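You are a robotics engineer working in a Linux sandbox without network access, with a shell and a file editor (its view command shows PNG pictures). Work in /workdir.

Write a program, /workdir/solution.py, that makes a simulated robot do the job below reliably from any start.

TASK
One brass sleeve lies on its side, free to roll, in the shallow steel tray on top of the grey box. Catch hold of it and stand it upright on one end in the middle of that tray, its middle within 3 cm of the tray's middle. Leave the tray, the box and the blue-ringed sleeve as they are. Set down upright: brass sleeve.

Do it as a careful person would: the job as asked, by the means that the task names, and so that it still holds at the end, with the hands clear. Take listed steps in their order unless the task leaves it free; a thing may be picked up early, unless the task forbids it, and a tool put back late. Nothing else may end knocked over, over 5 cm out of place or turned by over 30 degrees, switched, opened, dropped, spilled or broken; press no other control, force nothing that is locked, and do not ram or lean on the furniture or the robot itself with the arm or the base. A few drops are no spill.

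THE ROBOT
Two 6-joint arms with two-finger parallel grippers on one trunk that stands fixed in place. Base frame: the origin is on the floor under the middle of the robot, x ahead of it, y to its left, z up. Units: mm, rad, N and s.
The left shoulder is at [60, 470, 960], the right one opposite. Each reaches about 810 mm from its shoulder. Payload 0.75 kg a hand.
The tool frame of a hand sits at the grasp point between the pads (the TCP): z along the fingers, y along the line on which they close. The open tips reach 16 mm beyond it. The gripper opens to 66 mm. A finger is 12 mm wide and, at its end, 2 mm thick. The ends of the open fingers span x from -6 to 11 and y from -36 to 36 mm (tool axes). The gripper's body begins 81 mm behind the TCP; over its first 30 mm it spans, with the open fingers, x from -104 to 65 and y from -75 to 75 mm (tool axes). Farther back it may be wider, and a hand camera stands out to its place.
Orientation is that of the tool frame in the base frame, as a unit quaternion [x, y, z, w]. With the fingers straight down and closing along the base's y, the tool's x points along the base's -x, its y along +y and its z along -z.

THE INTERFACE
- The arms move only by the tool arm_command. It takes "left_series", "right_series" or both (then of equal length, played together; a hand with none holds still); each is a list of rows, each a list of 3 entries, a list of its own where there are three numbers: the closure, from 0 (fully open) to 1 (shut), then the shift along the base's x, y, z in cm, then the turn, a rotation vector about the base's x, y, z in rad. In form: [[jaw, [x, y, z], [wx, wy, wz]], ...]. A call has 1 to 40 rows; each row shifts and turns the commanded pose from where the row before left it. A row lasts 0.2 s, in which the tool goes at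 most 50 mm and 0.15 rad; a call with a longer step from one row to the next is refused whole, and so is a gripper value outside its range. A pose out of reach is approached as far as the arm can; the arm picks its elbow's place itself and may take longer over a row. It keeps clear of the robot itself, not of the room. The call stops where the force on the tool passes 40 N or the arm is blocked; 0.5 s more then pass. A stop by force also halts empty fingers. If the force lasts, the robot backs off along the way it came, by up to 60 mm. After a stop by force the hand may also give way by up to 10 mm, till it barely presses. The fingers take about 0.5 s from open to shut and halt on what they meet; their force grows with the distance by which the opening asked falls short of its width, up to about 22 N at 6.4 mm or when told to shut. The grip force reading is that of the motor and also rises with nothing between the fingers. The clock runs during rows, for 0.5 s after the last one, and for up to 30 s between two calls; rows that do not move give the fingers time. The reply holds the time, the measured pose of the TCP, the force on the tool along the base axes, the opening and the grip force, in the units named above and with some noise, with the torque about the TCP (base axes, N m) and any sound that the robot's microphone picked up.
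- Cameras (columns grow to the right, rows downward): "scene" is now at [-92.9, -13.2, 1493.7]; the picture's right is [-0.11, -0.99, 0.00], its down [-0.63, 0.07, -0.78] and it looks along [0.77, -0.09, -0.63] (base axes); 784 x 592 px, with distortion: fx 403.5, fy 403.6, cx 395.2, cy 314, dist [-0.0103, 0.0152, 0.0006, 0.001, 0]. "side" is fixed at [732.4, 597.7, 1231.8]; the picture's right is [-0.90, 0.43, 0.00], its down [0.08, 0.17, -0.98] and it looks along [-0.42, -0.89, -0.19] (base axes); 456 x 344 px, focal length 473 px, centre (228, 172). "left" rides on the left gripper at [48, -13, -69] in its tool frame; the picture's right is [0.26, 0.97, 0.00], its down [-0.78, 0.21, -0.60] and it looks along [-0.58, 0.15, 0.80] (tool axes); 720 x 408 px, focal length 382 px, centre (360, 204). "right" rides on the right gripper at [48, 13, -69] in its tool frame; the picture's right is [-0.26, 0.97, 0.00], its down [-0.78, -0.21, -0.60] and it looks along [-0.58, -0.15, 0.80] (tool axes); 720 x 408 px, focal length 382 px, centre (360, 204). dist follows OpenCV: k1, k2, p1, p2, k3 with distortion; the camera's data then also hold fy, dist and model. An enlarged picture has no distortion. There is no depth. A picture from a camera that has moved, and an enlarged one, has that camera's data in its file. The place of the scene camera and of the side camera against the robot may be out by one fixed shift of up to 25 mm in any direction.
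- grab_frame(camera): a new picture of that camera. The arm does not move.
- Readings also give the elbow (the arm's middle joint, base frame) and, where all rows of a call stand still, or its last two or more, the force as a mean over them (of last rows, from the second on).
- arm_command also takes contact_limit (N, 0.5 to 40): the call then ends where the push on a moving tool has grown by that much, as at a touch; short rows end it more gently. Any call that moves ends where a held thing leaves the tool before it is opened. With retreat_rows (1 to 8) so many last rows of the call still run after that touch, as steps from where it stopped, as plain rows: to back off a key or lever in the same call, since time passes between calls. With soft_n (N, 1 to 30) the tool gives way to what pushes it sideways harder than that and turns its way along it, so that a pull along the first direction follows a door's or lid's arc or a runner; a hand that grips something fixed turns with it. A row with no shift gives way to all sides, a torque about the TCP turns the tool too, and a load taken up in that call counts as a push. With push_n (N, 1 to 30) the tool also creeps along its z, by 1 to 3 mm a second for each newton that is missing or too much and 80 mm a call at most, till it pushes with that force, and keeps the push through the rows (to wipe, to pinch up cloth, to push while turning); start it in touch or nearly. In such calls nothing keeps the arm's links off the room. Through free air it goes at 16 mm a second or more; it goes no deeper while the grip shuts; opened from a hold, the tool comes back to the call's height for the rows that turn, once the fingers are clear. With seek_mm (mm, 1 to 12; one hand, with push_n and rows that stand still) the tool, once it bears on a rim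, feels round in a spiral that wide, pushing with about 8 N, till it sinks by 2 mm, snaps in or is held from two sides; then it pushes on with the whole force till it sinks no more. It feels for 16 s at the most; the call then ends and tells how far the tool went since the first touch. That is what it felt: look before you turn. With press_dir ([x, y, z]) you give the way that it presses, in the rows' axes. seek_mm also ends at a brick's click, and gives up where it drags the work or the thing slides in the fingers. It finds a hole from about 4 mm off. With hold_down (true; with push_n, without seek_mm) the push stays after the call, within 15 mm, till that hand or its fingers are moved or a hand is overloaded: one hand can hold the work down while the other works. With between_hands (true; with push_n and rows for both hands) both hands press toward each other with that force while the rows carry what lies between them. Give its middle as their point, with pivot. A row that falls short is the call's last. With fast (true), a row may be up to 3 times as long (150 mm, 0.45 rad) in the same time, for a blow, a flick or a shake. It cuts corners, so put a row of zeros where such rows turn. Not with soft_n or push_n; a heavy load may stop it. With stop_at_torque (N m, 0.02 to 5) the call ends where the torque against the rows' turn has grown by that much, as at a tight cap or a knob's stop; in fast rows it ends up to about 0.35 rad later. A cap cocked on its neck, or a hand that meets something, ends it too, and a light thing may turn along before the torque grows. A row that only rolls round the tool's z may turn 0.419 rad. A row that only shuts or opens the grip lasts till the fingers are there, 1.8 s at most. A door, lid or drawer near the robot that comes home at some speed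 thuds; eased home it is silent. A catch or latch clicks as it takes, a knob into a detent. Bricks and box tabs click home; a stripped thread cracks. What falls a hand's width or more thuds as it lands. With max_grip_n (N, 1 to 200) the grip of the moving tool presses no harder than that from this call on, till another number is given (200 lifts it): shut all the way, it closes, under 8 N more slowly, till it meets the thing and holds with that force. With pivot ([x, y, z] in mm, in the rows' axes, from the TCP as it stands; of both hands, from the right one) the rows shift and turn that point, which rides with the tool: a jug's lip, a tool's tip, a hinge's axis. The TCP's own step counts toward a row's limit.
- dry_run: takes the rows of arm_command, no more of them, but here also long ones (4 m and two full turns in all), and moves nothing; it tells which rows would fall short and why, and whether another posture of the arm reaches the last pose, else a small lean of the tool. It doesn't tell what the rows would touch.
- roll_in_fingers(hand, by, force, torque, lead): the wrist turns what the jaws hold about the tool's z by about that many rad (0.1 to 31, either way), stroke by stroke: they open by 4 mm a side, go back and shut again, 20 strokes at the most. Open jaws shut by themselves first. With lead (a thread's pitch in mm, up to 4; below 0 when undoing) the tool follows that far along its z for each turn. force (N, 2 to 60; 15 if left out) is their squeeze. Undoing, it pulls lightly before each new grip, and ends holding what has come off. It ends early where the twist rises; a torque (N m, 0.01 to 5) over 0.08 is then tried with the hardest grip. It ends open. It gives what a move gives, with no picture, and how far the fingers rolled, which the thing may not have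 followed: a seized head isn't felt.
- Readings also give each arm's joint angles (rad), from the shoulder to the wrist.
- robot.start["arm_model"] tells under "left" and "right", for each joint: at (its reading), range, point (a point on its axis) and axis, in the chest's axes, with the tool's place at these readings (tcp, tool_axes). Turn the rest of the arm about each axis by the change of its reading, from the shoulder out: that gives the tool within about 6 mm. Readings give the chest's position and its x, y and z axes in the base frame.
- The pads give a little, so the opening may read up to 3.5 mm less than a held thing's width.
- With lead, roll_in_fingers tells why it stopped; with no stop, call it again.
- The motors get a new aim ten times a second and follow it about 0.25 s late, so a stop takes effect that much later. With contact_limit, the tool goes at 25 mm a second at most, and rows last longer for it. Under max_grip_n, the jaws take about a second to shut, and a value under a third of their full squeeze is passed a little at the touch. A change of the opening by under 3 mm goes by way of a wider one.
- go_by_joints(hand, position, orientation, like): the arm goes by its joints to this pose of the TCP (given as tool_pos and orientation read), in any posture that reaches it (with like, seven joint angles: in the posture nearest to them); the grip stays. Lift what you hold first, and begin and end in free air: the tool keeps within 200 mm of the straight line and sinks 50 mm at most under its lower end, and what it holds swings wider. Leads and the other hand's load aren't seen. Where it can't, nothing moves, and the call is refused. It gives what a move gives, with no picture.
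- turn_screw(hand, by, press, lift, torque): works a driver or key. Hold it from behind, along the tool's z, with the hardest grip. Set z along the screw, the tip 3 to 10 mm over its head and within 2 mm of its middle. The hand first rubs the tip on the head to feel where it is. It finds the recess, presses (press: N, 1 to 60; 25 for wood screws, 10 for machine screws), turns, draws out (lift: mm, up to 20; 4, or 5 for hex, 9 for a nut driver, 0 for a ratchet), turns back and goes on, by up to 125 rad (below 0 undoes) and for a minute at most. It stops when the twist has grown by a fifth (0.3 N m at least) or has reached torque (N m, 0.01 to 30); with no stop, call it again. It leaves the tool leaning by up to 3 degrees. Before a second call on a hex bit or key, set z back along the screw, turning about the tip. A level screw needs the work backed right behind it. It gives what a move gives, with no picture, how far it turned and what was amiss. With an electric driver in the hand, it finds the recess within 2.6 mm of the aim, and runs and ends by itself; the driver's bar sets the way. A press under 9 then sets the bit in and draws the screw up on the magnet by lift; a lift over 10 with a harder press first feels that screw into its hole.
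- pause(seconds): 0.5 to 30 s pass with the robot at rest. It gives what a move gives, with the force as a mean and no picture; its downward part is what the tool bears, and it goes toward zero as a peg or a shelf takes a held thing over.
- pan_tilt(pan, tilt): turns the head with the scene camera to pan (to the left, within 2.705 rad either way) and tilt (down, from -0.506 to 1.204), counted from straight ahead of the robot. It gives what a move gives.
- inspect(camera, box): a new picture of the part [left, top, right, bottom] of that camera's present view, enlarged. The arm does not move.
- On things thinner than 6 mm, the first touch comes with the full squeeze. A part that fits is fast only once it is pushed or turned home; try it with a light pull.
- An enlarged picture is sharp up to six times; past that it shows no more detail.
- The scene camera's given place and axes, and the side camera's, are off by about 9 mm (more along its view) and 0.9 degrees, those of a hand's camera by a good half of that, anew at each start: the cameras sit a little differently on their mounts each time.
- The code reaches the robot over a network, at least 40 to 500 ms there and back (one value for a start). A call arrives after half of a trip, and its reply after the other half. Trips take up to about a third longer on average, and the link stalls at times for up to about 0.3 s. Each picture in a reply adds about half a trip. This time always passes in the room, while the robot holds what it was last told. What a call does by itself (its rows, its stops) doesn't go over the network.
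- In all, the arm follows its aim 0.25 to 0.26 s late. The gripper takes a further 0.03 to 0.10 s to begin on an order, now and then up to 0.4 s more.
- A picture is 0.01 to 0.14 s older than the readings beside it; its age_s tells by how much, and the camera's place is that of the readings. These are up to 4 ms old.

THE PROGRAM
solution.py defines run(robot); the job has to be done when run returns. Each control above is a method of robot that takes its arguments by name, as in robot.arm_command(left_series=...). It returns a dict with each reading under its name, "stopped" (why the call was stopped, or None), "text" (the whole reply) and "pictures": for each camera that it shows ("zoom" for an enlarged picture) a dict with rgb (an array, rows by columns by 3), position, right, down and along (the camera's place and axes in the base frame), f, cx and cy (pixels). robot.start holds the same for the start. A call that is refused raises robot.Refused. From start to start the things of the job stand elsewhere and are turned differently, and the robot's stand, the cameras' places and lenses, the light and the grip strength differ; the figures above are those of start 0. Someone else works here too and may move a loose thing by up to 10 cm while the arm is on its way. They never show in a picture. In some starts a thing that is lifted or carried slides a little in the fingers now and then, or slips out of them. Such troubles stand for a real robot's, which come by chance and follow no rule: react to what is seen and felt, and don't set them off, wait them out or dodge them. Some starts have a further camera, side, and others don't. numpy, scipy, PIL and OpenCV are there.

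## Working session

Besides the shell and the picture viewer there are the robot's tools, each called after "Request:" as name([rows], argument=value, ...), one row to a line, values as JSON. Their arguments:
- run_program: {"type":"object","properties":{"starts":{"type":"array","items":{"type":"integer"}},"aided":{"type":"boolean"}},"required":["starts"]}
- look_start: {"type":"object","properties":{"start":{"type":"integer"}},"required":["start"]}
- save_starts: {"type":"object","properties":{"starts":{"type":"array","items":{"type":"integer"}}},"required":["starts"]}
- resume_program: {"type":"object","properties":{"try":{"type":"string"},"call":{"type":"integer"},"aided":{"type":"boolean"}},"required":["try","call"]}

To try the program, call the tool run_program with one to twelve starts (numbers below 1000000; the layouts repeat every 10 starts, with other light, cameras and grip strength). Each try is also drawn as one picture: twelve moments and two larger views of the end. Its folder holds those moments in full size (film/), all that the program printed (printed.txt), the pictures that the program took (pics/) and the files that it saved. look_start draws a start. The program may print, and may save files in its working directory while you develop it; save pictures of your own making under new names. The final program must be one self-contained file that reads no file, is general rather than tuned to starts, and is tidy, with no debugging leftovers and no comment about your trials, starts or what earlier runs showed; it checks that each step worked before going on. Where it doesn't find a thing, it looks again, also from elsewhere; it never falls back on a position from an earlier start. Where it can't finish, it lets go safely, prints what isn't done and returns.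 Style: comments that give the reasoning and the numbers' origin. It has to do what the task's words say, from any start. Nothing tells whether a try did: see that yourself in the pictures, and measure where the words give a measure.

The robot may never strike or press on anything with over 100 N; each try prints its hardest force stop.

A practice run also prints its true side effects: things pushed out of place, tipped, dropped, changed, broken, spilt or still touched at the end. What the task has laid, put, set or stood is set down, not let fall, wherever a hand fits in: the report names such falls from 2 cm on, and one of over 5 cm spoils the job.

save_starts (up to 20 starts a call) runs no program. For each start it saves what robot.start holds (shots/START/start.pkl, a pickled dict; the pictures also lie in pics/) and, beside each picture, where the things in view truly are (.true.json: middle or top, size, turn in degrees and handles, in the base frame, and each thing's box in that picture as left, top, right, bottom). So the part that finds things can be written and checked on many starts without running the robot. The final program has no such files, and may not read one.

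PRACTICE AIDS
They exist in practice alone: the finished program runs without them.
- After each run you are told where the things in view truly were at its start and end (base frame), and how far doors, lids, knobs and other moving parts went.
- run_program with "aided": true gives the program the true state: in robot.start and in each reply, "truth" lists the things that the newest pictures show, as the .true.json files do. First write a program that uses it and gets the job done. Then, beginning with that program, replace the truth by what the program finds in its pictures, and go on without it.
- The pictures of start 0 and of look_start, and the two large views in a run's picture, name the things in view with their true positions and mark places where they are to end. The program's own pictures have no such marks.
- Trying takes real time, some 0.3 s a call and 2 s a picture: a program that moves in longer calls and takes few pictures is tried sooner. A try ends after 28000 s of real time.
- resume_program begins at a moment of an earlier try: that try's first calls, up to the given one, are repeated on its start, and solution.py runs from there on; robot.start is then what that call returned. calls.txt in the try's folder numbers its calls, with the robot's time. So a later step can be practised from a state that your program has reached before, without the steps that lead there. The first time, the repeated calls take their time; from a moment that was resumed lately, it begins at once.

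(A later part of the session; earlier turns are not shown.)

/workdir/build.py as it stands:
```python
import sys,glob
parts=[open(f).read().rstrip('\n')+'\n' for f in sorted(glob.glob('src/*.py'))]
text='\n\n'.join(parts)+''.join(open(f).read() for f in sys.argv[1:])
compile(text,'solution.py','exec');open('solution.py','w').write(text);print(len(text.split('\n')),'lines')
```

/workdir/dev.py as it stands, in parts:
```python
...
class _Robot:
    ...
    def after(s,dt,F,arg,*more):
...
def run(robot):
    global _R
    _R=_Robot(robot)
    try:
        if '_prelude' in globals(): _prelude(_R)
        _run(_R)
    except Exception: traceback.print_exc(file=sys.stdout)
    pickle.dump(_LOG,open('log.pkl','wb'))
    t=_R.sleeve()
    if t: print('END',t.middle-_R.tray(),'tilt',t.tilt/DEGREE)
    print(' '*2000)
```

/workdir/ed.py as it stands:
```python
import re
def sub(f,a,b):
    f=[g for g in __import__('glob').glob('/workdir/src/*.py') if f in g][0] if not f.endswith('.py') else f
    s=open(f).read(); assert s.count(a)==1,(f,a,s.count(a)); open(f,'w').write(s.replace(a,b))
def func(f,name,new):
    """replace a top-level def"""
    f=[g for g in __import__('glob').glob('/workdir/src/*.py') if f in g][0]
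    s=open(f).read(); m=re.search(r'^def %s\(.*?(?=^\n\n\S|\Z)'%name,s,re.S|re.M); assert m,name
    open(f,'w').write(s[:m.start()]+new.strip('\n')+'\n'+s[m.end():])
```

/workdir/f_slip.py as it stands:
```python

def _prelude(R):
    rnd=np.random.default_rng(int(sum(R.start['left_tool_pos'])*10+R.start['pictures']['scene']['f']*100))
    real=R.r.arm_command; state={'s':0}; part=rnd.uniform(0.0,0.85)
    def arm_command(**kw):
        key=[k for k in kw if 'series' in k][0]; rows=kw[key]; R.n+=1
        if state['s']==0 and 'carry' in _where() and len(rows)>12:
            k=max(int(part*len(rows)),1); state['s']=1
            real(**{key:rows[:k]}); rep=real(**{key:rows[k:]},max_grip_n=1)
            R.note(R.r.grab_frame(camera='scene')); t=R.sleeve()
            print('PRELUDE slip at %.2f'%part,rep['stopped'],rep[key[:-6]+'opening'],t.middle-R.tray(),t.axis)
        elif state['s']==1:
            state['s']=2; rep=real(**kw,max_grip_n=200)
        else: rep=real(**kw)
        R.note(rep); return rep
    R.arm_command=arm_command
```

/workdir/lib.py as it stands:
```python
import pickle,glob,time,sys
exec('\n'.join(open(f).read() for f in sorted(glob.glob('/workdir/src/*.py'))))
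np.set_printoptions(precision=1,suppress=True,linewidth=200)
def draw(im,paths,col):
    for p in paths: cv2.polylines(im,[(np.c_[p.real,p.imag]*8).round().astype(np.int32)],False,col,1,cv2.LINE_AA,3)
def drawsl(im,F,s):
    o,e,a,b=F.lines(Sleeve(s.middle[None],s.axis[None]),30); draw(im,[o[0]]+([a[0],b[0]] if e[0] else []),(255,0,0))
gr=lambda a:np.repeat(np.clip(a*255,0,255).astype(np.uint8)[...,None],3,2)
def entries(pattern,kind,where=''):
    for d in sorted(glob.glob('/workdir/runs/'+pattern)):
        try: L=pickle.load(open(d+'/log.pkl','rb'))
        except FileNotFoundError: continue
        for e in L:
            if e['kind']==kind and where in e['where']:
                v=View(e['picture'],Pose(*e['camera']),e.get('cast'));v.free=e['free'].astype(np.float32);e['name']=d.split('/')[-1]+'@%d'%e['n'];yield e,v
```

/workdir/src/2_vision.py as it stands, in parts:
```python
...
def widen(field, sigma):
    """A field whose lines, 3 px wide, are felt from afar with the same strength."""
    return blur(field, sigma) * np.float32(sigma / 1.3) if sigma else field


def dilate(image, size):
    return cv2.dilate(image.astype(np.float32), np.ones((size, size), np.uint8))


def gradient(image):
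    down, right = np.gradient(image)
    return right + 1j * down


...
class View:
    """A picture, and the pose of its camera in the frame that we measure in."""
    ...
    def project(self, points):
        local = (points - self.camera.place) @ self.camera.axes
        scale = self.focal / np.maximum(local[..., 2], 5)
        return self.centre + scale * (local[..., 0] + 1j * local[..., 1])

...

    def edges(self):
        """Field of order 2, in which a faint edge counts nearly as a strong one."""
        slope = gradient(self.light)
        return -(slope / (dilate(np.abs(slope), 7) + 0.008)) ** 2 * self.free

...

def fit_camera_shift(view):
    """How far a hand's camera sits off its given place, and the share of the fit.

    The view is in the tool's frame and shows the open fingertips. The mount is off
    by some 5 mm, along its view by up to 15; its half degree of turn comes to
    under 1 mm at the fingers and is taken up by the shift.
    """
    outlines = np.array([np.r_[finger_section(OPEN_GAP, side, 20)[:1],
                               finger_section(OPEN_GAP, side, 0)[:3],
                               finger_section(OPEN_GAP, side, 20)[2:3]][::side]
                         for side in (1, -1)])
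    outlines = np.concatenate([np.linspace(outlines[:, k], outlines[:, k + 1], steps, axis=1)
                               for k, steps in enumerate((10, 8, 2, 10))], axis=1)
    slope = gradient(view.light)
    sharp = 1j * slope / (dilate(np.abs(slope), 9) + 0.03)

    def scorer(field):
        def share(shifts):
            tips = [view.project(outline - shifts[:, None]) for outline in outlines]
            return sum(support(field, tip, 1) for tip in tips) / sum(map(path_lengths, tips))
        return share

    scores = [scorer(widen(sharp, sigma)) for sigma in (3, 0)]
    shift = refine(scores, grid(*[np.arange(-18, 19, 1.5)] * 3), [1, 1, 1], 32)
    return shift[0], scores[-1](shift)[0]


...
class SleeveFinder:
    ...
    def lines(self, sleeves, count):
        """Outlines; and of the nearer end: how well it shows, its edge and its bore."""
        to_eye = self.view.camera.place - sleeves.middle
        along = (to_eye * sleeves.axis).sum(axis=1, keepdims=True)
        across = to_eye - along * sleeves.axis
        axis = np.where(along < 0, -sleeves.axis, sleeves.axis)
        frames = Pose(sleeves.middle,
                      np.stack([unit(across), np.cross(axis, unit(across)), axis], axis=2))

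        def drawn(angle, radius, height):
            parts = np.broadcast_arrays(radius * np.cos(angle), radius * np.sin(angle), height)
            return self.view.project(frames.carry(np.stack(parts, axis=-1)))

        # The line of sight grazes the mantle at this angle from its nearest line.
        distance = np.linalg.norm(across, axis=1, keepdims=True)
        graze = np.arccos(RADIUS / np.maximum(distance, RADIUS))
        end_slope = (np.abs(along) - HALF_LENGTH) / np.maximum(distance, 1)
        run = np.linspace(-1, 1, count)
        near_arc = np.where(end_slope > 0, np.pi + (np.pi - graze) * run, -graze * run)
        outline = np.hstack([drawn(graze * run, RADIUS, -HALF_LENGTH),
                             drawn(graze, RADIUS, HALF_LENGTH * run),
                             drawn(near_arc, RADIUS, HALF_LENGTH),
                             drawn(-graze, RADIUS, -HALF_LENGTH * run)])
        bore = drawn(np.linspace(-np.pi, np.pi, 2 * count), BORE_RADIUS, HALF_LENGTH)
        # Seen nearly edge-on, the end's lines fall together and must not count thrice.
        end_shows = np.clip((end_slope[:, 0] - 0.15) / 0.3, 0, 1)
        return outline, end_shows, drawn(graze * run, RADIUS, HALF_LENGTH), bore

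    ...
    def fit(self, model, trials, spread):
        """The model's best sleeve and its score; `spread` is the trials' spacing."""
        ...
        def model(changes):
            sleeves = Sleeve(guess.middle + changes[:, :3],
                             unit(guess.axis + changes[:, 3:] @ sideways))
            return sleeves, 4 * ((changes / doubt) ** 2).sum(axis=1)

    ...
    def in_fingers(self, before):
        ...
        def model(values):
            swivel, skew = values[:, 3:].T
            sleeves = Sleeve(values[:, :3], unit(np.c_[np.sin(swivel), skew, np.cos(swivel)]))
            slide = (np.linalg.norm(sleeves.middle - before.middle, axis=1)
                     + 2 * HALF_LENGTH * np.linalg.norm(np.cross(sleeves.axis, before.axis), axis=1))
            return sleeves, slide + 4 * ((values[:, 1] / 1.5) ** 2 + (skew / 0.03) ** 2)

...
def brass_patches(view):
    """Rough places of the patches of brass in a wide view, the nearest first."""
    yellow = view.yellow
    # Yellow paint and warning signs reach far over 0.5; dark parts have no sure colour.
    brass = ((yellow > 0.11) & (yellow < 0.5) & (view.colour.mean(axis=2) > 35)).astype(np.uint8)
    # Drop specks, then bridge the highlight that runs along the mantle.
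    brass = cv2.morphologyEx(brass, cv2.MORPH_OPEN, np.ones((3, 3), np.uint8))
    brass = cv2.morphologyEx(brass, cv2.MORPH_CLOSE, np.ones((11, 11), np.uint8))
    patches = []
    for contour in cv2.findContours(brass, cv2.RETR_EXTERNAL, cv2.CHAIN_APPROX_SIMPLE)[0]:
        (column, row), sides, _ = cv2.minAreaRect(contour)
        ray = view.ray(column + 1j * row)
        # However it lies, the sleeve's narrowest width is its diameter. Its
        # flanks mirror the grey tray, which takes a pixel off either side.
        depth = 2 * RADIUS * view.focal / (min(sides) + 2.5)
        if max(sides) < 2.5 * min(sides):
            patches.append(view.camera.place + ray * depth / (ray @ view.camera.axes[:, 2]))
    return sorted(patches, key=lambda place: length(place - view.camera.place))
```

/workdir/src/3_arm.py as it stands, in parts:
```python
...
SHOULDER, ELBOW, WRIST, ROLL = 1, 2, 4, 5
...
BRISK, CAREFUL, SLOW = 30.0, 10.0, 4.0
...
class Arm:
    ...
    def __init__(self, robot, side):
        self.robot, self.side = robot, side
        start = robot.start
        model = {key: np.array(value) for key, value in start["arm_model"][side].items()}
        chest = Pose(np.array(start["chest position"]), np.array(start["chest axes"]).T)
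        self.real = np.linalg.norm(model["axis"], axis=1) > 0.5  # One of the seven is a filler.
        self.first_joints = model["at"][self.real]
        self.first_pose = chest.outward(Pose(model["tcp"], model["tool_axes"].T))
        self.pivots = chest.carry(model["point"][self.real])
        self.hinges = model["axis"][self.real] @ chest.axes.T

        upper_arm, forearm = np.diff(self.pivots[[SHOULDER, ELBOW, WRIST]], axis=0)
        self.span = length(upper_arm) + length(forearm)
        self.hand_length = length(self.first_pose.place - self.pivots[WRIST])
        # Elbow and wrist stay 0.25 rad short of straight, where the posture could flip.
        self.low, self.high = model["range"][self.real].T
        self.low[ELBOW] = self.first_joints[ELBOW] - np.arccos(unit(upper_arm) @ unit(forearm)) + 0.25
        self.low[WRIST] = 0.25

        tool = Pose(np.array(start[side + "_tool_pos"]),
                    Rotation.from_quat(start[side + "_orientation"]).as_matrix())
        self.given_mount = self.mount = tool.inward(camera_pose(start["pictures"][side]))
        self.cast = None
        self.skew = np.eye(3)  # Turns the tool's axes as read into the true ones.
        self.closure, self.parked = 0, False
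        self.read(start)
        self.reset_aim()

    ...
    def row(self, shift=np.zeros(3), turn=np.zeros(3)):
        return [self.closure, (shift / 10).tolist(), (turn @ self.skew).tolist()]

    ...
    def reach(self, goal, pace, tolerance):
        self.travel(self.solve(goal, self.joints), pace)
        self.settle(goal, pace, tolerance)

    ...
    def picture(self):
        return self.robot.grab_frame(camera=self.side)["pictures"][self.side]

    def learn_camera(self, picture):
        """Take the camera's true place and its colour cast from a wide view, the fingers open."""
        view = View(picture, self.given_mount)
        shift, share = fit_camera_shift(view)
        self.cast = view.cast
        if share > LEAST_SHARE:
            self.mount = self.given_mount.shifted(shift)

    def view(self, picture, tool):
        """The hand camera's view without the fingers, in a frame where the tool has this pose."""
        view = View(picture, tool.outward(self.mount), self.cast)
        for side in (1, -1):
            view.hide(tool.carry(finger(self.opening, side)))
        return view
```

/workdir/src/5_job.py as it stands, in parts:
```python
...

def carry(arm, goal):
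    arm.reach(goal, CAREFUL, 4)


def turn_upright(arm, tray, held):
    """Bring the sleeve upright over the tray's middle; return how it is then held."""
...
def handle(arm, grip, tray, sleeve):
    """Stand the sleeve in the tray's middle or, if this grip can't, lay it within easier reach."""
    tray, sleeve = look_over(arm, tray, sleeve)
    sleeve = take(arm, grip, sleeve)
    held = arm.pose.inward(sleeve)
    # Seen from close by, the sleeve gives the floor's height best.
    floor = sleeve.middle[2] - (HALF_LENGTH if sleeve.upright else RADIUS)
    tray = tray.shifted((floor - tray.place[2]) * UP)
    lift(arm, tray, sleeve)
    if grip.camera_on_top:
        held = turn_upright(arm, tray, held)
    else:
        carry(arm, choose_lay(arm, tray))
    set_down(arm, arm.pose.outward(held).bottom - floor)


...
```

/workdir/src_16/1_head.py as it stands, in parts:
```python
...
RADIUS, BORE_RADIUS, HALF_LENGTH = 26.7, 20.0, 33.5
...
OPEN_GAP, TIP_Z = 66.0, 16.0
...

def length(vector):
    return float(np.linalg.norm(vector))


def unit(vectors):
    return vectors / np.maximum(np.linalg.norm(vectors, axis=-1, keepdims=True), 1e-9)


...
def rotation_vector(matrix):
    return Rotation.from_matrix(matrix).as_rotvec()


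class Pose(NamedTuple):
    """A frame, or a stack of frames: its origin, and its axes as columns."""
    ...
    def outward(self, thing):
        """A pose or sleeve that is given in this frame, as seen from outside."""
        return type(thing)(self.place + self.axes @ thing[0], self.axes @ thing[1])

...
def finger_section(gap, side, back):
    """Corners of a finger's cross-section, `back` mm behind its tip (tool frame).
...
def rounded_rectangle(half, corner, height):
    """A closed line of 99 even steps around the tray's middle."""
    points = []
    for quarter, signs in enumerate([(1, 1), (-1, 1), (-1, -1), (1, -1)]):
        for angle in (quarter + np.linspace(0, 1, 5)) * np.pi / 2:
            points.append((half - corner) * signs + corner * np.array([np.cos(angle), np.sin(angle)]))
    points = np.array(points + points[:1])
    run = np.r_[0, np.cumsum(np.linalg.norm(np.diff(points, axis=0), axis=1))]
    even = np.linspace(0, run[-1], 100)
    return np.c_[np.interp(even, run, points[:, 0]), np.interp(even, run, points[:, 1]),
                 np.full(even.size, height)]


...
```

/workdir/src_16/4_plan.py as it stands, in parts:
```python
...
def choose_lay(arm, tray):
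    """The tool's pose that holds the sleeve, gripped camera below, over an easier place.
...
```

View /workdir/pics/m.png

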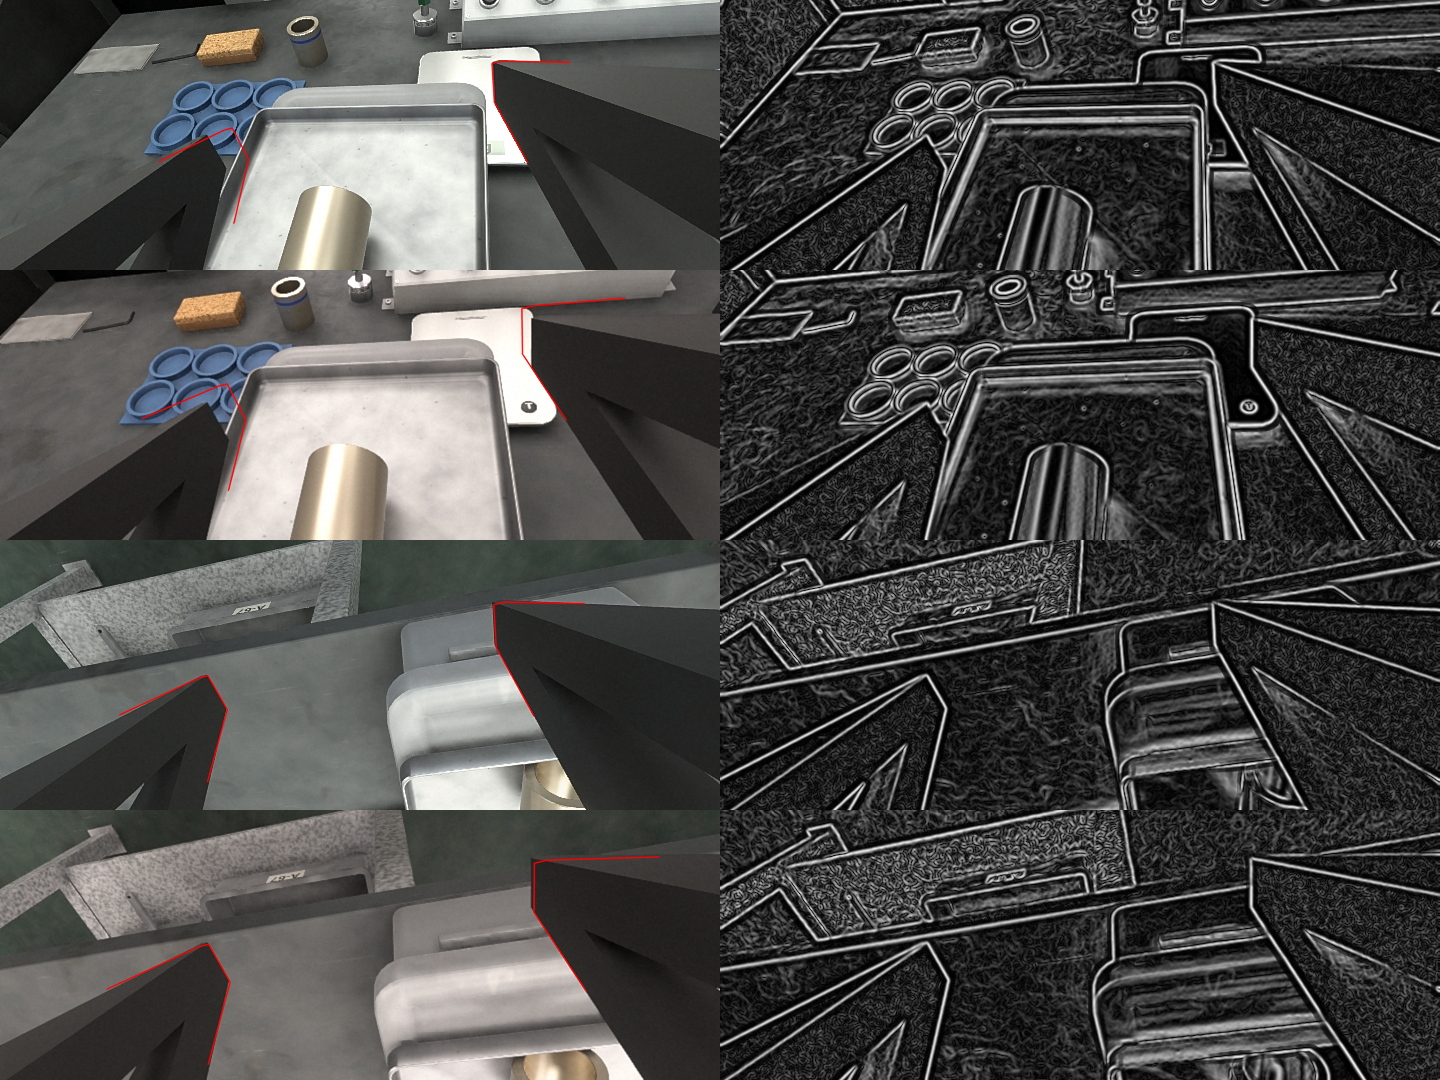

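```bash
cd /workdir && python - <<'E'
from ed import *
sub('vision','''def fit_camera_shift(view):
    """How far a hand's camera sits off its given place, and the share of the fit.

    The view is in the tool's frame and shows the open fingertips. The mount is off
    by some 5 mm, along its view by up to 15; its half degree of turn comes to
    under 1 mm at the fingers and is taken up by the shift.
''','''def fit_camera_shift(views):
    """How far a hand's camera sits off its given place, and the share of the fit.

    The views are in the tool's frame and show the open fingertips before different
    backgrounds. The mount is off by some 5 mm, along its view by up to 15; its half
    degree of turn comes to under 1 mm at the fingers and is taken up by the shift.
''')
sub('vision','''    slope = gradient(view.light)
    sharp = 1j * slope / (dilate(np.abs(slope), 9) + 0.03)
''','''    sharp = np.mean([view.dark_borders() for view in views], axis=0)
''')
sub('vision',"tips = [view.project(outline","tips = [views[0].project(outline")
sub('vision','''    def edges(self):''','''    def dark_borders(self):
        """Field of order 1, whose inside is the darker side."""
        slope = gradient(self.light)
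        return 1j * slope / (dilate(np.abs(slope), 9) + 0.03)

    def edges(self):''')
sub('arm','''        self.cast = None
''','''        self.wide_views = [View(start["pictures"][side], self.given_mount)]
''')
sub('arm','''        """Take the camera's true place and its colour cast from a wide view, the fingers open."""
        view = View(picture, self.given_mount)
        shift, share = fit_camera_shift(view)
        self.cast = view.cast
''','''        """Take the camera's true place and its colour cast from a wide view, the fingers open."""
        self.wide_views.append(View(picture, self.given_mount))
        shift, share = fit_camera_shift(self.wide_views)
''')
sub('arm',"tool.outward(self.mount), self.cast)","tool.outward(self.mount), self.wide_views[-1].cast)")
E
cat > t_c3.py <<'E'
from lib import *
import collections
cases=pickle.load(open('cam_cases.pkl','rb'))
first={(n,s):View(p,Pose(*m)) for n,s,name,p,m in cases if name=='first'}
out=collections.defaultdict(list)
for n0,side,name,pic,mount in cases:
    if name!='first':
        shift,share=fit_camera_shift([first[n0,side],View(pic,Pose(*mount))]); out[n0,side[0]].append(np.r_[shift,share*100])
for k in sorted(out):
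    a=np.array(out[k]); print(*k,len(a),np.median(a,axis=0)[:3],'spread',np.ptp(a[:,:3],axis=0).max().round(1),'min',a[:,3].min().round(),end=' | ')
E
python t_c3.py | sed 's/  */ /g'
```

```text
1 l 1 [-4.6 1.2 3.4] spread 0.0 min 63.0 | 2 r 1 [-2.3 -5. 5.4] spread 0.0 min 70.0 | 4 l 1 [-0.1 0.6 3. ] spread 0.0 min 68.0 | 5 l 1 [ 1. -0. -3.1] spread 0.0 min 66.0 | 6 l 1 [-0.5 -3.3 1.8] spread 0.0 min 69.0 | 7 l 1 [2.5 1.4 3.3] spread 0.0 min 68.0 | 9 l 1 [-4.7 -0.7 3.8] spread 0.0 min 48.0 | 10 l 2 [-6.5 7.7 -4.8] spread 0.0 min 47.0 | 16 l 1 [ 2.4 0.5 -1.1] spread 0.0 min 72.0 | 19 l 1 [-5.7 -2.6 14.1] spread 0.0 min 44.0 | 20 l 2 [-8.4 -0.2 4.3] spread 0.0 min 53.0 | 21 l 1 [-6.2 4.6 2.4] spread 0.0 min 48.0 | 22 l 1 [-13.3 1.4 5.9] spread 0.0 min 48.0 | 22 r 6 [-9.5 0.3 6.3] spread 0.1 min 50.0 | 23 r 2 [-4.9 -1.2 -5.1] spread 0.1 min 54.0 | 24 l 5 [-5.9 4.8 1.5] spread 0.1 min 54.0 | 25 l 5 [ 0.9 -5.3 -10.2] spread 0.2 min 44.0 | 26 l 2 [4.1 2.4 1. ] spread 0.0 min 68.0 | 27 l 2 [ 6.9 -8.6 -13.9] spread 0.0 min 65.0 | 28 l 3 [ 0.3 0.8 -2.5] spread 0.1 min 64.0 | 29 l 3 [-4.5 1.2 -1.1] spread 0.0 min 43.0 | 29 r 2 [ 0.6 -1.2 -1.9] spread 0.0 min 56.0 | 30 l 3 [-0. 1.1 -0.2] spread 0.0 min 38.0 | 31 l 3 [1.8 2.7 0.6] spread 0.1 min 68.0 | 32 r 2 [-5.8 0.7 2.1] spread 0.3 min 56.0 | 33 r 3 [-13.2 -4.9 14.5] spread 0.6 min 43.0 | 34 l 4 [-3.7 -2.2 10.7] spread 0.2 min 61.0 | 35 l 9 [-0.3 2. -9.1] spread 0.1 min 49.0 | 36 l 4 [-3.1 -1. 10.9] spread 0.0 min 71.0 | 37 l 2 [-0.8 -3.1 -3.5] spread 0.2 min 58.0 | 38 l 4 [ 4.7 -7.4 -12.2] spread 0.1 min 65.0 | 39 l 4 [ 2.3 -0.9 1.9] spread 0.0 min 67.0 | 
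```

```bash
cd /workdir && cat > t_c4.py <<'E'
from lib import *
cases=pickle.load(open('cam_cases.pkl','rb'))
first={(n,s):p for n,s,name,p,m in cases if name=='first'}
ims=[];done=set()
for n0,side,name,pic,mount in cases:
    if name!='first' and n0 in(30,37,25) and n0 not in done:
        done.add(n0); ps=[first[n0,side],pic]; vs=[View(p,Pose(*mount)) for p in ps]
        print(n0,pickle.load(open('shots/%d/start.pkl'%n0,'rb'))['left_opening'],[fit_camera_shift(x) for x in(vs,vs[:1],vs[1:])])
        shift,share=fit_camera_shift(vs); row=[]
        for p in ps:
            im=np.array(p['rgb'])
            for s in(1,-1):
                o=np.r_[finger_section(OPEN_GAP, s, 20)[:1],finger_section(OPEN_GAP, s, 0)[:3],finger_section(OPEN_GAP, s, 20)[2:3]]
                draw(im,[vs[0].project(o-shift)],(255,0,0))
            row.append(im[20:320])
        ims.append(np.hstack(row))
cv2.imwrite('pics/m.png',np.vstack(ims)[...,::-1])
E
python t_c4.py
```

```text
25 65.9 [(array([  0.9,  -5.2, -10.2]), np.float64(0.4776115860839545)), (array([ 1.8, -5.1, -4.1]), np.float64(0.36599210826452994)), (array([  0.9,  -5.4, -10.7]), np.float64(0.6567296814119636))]
30 66.1 [(array([-0. ,  1.1, -0.2]), np.float64(0.38650672588128726)), (array([-0. ,  1.1, -0.3]), np.float64(0.38480617075499257)), (array([-1.,  1., -7.]), np.float64(0.6134780209343238))]
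37 65.9 [(array([-0.8, -3.1, -3.4]), np.float64(0.6027580657855813)), (array([-0.8, -3.1, -3.5]), np.float64(0.6548444108806958)), (array([-0.8, -3.1, -3.4]), np.float64(0.5516492325757627))]
```

View /workdir/pics/m.png

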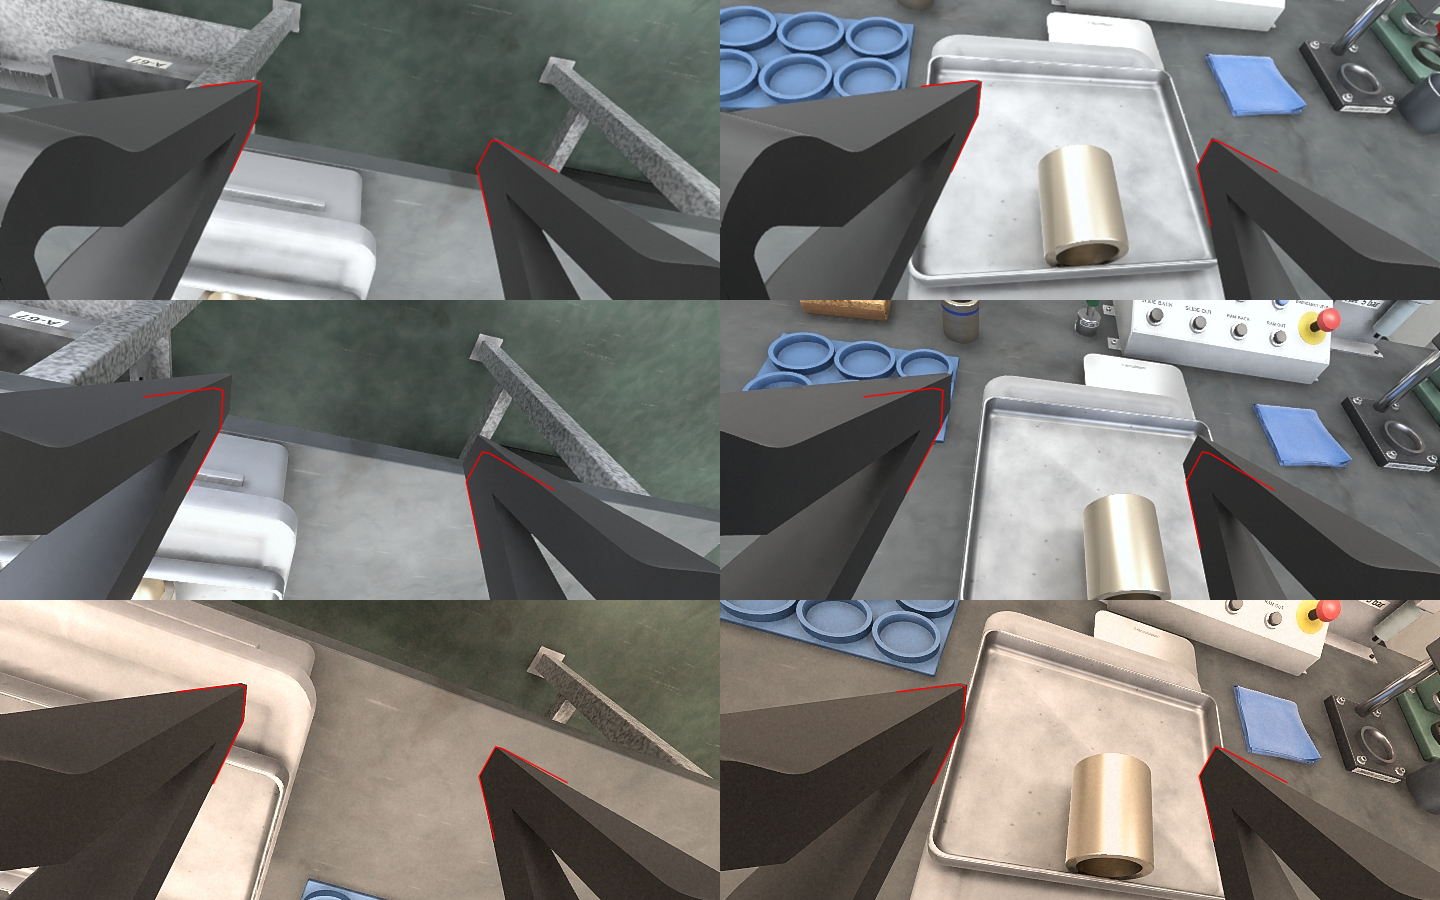

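```bash
cd /workdir && cat > t_c5.py <<'E'
from lib import *
import os
cases=pickle.load(open('cam_cases.pkl','rb'))
first={(n,s):View(p,Pose(*m)) for n,s,name,p,m in cases if name=='first'}
over=[(n,s,View(p,Pose(*m))) for n,s,name,p,m in cases if name!='first']
if not os.path.exists('cam_ref.pkl'):
    ref={}
    for n,s,v in over+[(n,s,first[n,s]) for n,s in {(n,s) for n,s,v in over}]:
        f=fit_camera_shift([v])
        if f[1]>ref.get((n,s),(0,0))[1]: ref[n,s]=f
    pickle.dump(ref,open('cam_ref.pkl','wb'))
ref=pickle.load(open('cam_ref.pkl','rb'))
def field(light,floor=.03):
    slope=gradient(light); return 1j*slope/(dilate(np.abs(slope),9)+floor)
class V:
    def __init__(s,v,f): s.project=v.project; s.dark_borders=lambda:f
var={'max':lambda a,b:field(np.maximum(a.light,b.light)),
 'max+mean':lambda a,b:(2*field(np.maximum(a.light,b.light))+field(a.light)+field(b.light))/4,
 'avg':lambda a,b:field((a.light+b.light)/2),
 'avg.06':lambda a,b:field((a.light+b.light)/2,.06)}
for name in sys.argv[1:]:
    E=[];S=[];seen={}
    for n,s,v in over:
        seen[n,s]=seen.get((n,s),0)+1
        if seen[n,s]>2 and n not in(22,33): continue
        shift,share=fit_camera_shift([V(v,var[name](first[n,s],v))]); E.append(length(shift-ref[n,s][0]));S.append(share)
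        if E[-1]>1.5: print(name,n,s,shift,ref[n,s][0],'%.2f'%share)
    print(name,len(E),np.percentile(E,[50,90,100]),100*np.percentile(S,[0,10,50]))
E
python t_c5.py max; (python t_c5.py max+mean & python t_c5.py avg avg.06; wait)
```

```text
max 9 left [-4.7 -0.7  3.8] [-2.7  0.4 -0.8] 0.53
max 33 right [-14.2  -4.8   9.6] [-13.1  -5.   14.8] 0.43
max 58 [0.1 0.3 5.3] [43.1 52.2 63.4]
max+mean 9 left [-4.7 -0.7  3.8] [-2.7  0.4 -0.8] 0.51
max+mean 58 [0.1 0.3 5.1] [41.8 49.  58.4]
avg 19 left [-1.9 -1.   6.5] [-5.7 -2.7 14. ] 0.43
avg 9 left [-4.7 -0.7  3.8] [-2.7  0.4 -0.8] 0.53
avg 30 left [-0.   1.1 -0.2] [-1.   0.9 -6.9] 0.39
avg 58 [0.1 0.5 8.6] [39.3 49.  60.5]
avg.06 9 left [-4.7 -0.7  3.8] [-2.7  0.4 -0.8] 0.47
avg.06 58 [0.1 0.3 5.2] [39.1 43.6 53.9]
```

```bash
cd /workdir && sed -i "s/^ 'avg':/ 'max.06':lambda a,b:field(np.maximum(a.light,b.light),.06),'lin.05':lambda a,b:field(np.logaddexp(a.light,b.light),.05),\n 'avg':/" t_c5.py; (python t_c5.py max.06 & python t_c5.py lin.05; wait); sed -i 's/n0 in(30,37,25)/n0 in(9,)/' t_c4.py; python t_c4.py
```

```text
max.06 9 left [-4.7 -0.7  3.7] [-2.7  0.4 -0.8] 0.48
max.06 58 [0.1 0.3 5.1] [38.6 46.8 57.6]
lin.05 9 left [-4.7 -0.7  3.8] [-2.7  0.4 -0.8] 0.50
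lin.05 58 [0.1 0.4 5.1] [41.7 46.9 57. ]
9 65.9 [(array([-4.7, -0.7,  3.8]), np.float64(0.48275572546758627)), (array([-4.7, -0.7,  3.8]), np.float64(0.4620083397085427)), (array([-2.7,  0.4, -0.8]), np.float64(0.5318410199894613))]
```

View /workdir/pics/m.png

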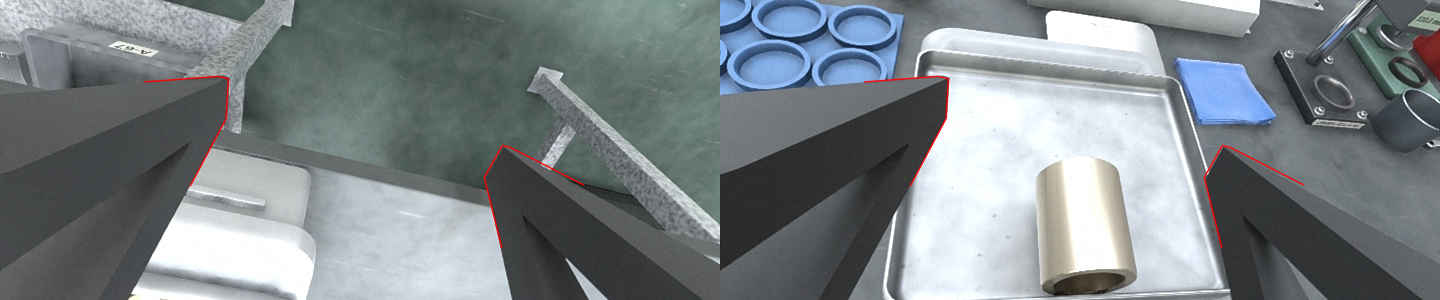

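```bash
cd /workdir && python - <<'E'
from ed import *
sub('vision','''def fit_camera_shift(views):
    """How far a hand's camera sits off its given place, and the share of the fit.

    The views are in the tool's frame and show the open fingertips before different
    backgrounds. The mount is off by some 5 mm, along its view by up to 15; its half
    degree of turn comes to under 1 mm at the fingers and is taken up by the shift.
''','''def fit_camera_shift(view):
    """How far a hand's camera sits off its given place, and the share of the fit.

    The view is in the tool's frame and shows the open fingertips. The mount is off
    by some 5 mm, along its view by up to 15; its half degree of turn comes to
    under 1 mm at the fingers and is taken up by the shift.
''')
sub('vision','''    sharp = np.mean([view.dark_borders() for view in views], axis=0)
''','')
sub('vision',"widen(sharp, sigma)) for sigma in (3, 0)","widen(view.dark_borders(), sigma)) for sigma in (3, 0)")
sub('vision',"views[0].project(outline","view.project(outline")
sub('vision',"(dilate(np.abs(slope), 9) + 0.03)","(dilate(np.abs(slope), 9) + 0.05)")
sub('arm','''        self.wide_views = [View(start["pictures"][side], self.given_mount)]
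''','''        self.finger_pictures, self.cast = [start["pictures"][side]["rgb"]], None
''')
sub('arm','''        """Take the camera's true place and its colour cast from a wide view, the fingers open."""
        self.wide_views.append(View(picture, self.given_mount))
        shift, share = fit_camera_shift(self.wide_views)
''','''        """Take the camera's colour cast and its true place from a wide view, the fingers open."""
        self.cast = View(picture, self.given_mount).cast
        # Overlaid with earlier pictures, the fingers stay as they are and the background fades.
        self.finger_pictures.append(picture["rgb"])
        overlay = {**picture, "rgb": np.mean(self.finger_pictures, axis=0)}
        shift, share = fit_camera_shift(View(overlay, self.given_mount))
''')
sub('arm',"self.wide_views[-1].cast)","self.cast)")
sub('vision','''    yellow = view.yellow
    # Yellow paint and warning signs reach far over 0.5; dark parts have no sure colour.
    brass = ((yellow > 0.11) & (yellow < 0.5) & (view.colour.mean(axis=2) > 35)).astype(np.uint8)
    # Drop specks, then bridge the highlight that runs along the mantle.
    brass = cv2.morphologyEx(brass, cv2.MORPH_OPEN, np.ones((3, 3), np.uint8))
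''','''    # Yellow paint and warning signs reach far over 0.5; dark parts have no sure colour.
    brass = (view.yellow > 0.11) & (view.yellow < 0.5) & (view.colour.mean(axis=2) > 35)
    # Drop specks, then bridge the highlight that runs along the mantle.
    brass = cv2.morphologyEx(brass.astype(np.uint8), cv2.MORPH_OPEN, np.ones((3, 3), np.uint8))
''')
sub('job','''def carry(arm, goal):
    arm.reach(goal, CAREFUL, 4)


''','')
sub('job',"        carry(arm, goal)\n","        arm.reach(goal, CAREFUL, 4)\n")
sub('job',"carry(arm, choose_lay(arm, tray))","arm.reach(choose_lay(arm, tray), CAREFUL, 4)")
E
sed -i "s/'carry' in _where() and len(rows)>12/'turn_upright' in _where() and len(rows)>5 and rnd.uniform()<.4/" f_slip.py
awk 'length>100{print FILENAME": "FNR": "$0}' src/*.py; python -m pyflakes --version 2>&1 | head -1; python build.py; python t_cov.py 9 2>&1 | tail -30
```

```text
src/1_head.py: 123:             points.append((half - corner) * signs + corner * np.array([np.cos(angle), np.sin(angle)]))
src/2_vision.py: 220:     spread = np.r_[4 / np.linalg.norm(shift_doubts, axis=1), 0.02 / np.linalg.norm(turn_doubts, axis=1)]
src/2_vision.py: 337:                      + 2 * HALF_LENGTH * np.linalg.norm(np.cross(sleeves.axis, before.axis), axis=1))
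src/3_arm.py: 43:         self.low[ELBOW] = self.first_joints[ELBOW] - np.arccos(unit(upper_arm) @ unit(forearm)) + 0.25
src/3_arm.py: 67:         """Let the shoulder's motor bear the sleeve rather than its friction, which reads as a force.
src/3_arm.py: 153:                 shift, turn = after.place - before.place, rotation_vector(after.axes @ before.axes.T)
python3.13: No module named pyflakes
1125 lines
tray [570.  22. 983.]  yaw 0 30 60 90 120 150 upright; far row first
LLLR.  lrRRR  ..RRR  .....  LLLLL  LLLLL  LL...  
LLLRr  lRRRR  .RRRR  lll.r  LLLLL  llLLL  LLL.R  
lLLRr  lRRRR  RRRRR  LLlLr  LLLLL  LLLLL  LLLRR  
lLLRr  LlRRR  lRRRR  LLLlR  LLLLL  LLLLL  LLLLR  
lLLRr  LRRRR  llRRR  llllr  lLLLl  lLLLL  LLLLL  
```

```bash
cd /workdir && python - <<'E'
from ed import *
sub('head','''        for angle in (quarter + np.linspace(0, 1, 5)) * np.pi / 2:
            points.append((half - corner) * signs + corner * np.array([np.cos(angle), np.sin(angle)]))
''','''        angles = (quarter + np.linspace(0, 1, 5)) * np.pi / 2
        points.extend((half - corner) * signs + corner * np.c_[np.cos(angles), np.sin(angles)])
''')
sub('head','''def length(vector):
    return float(np.linalg.norm(vector))
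''','''def length(vectors):
    return np.linalg.norm(vectors, axis=-1)
''')
sub('head',"np.maximum(np.linalg.norm(vectors, axis=-1, keepdims=True), 1e-9)","np.maximum(length(vectors), 1e-9)[..., None]")
sub('head',"np.cumsum(np.linalg.norm(np.diff(points, axis=0), axis=1))","np.cumsum(length(np.diff(points, axis=0)))")
sub('vision',"np.r_[4 / np.linalg.norm(shift_doubts, axis=1), 0.02 / np.linalg.norm(turn_doubts, axis=1)]","np.r_[4 / length(shift_doubts), 0.02 / length(turn_doubts)]")
sub('vision','''            slide = (np.linalg.norm(sleeves.middle - before.middle, axis=1)
                     + 2 * HALF_LENGTH * np.linalg.norm(np.cross(sleeves.axis, before.axis), axis=1))
''','''            slide = (length(sleeves.middle - before.middle)
                     + 2 * HALF_LENGTH * length(np.cross(sleeves.axis, before.axis)))
''')
sub('vision',"np.linalg.norm(across, axis=1, keepdims=True)","length(across)[:, None]")
sub('arm','np.linalg.norm(model["axis"], axis=1)','length(model["axis"])')
sub('arm','''        self.low[ELBOW] = self.first_joints[ELBOW] - np.arccos(unit(upper_arm) @ unit(forearm)) + 0.25
        self.low[WRIST] = 0.25
''','''        straight = self.first_joints[ELBOW] - np.arccos(unit(upper_arm) @ unit(forearm))
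        self.low[[ELBOW, WRIST]] = straight + 0.25, 0.25
''')
sub('arm','''        """Let the shoulder's motor bear the sleeve rather than its friction, which reads as a force.

        Under this load the shoulder sinks with a lead below 0.03 rad and rises with one above 0.06.
''','''        """Have the shoulder's motor bear the sleeve, since friction would read as a force.

        So loaded, the shoulder sinks till its lead is 0.03 rad; from there it sticks
        over at least 0.03 rad more, and midway its friction bears nothing.
''')
sub('arm','''                shift, turn = after.place - before.place, rotation_vector(after.axes @ before.axes.T)
''','''                shift = after.place - before.place
                turn = rotation_vector(after.axes @ before.axes.T)
''')
E
awk 'length>100{print FILENAME": "FNR": "$0}' src/*.py; sed -i "s/    print(' '\*2000)/    print('.'+' '*2000+'.')/" dev.py; python build.py dev.py f_slip.py
```

```text
1225 lines
```

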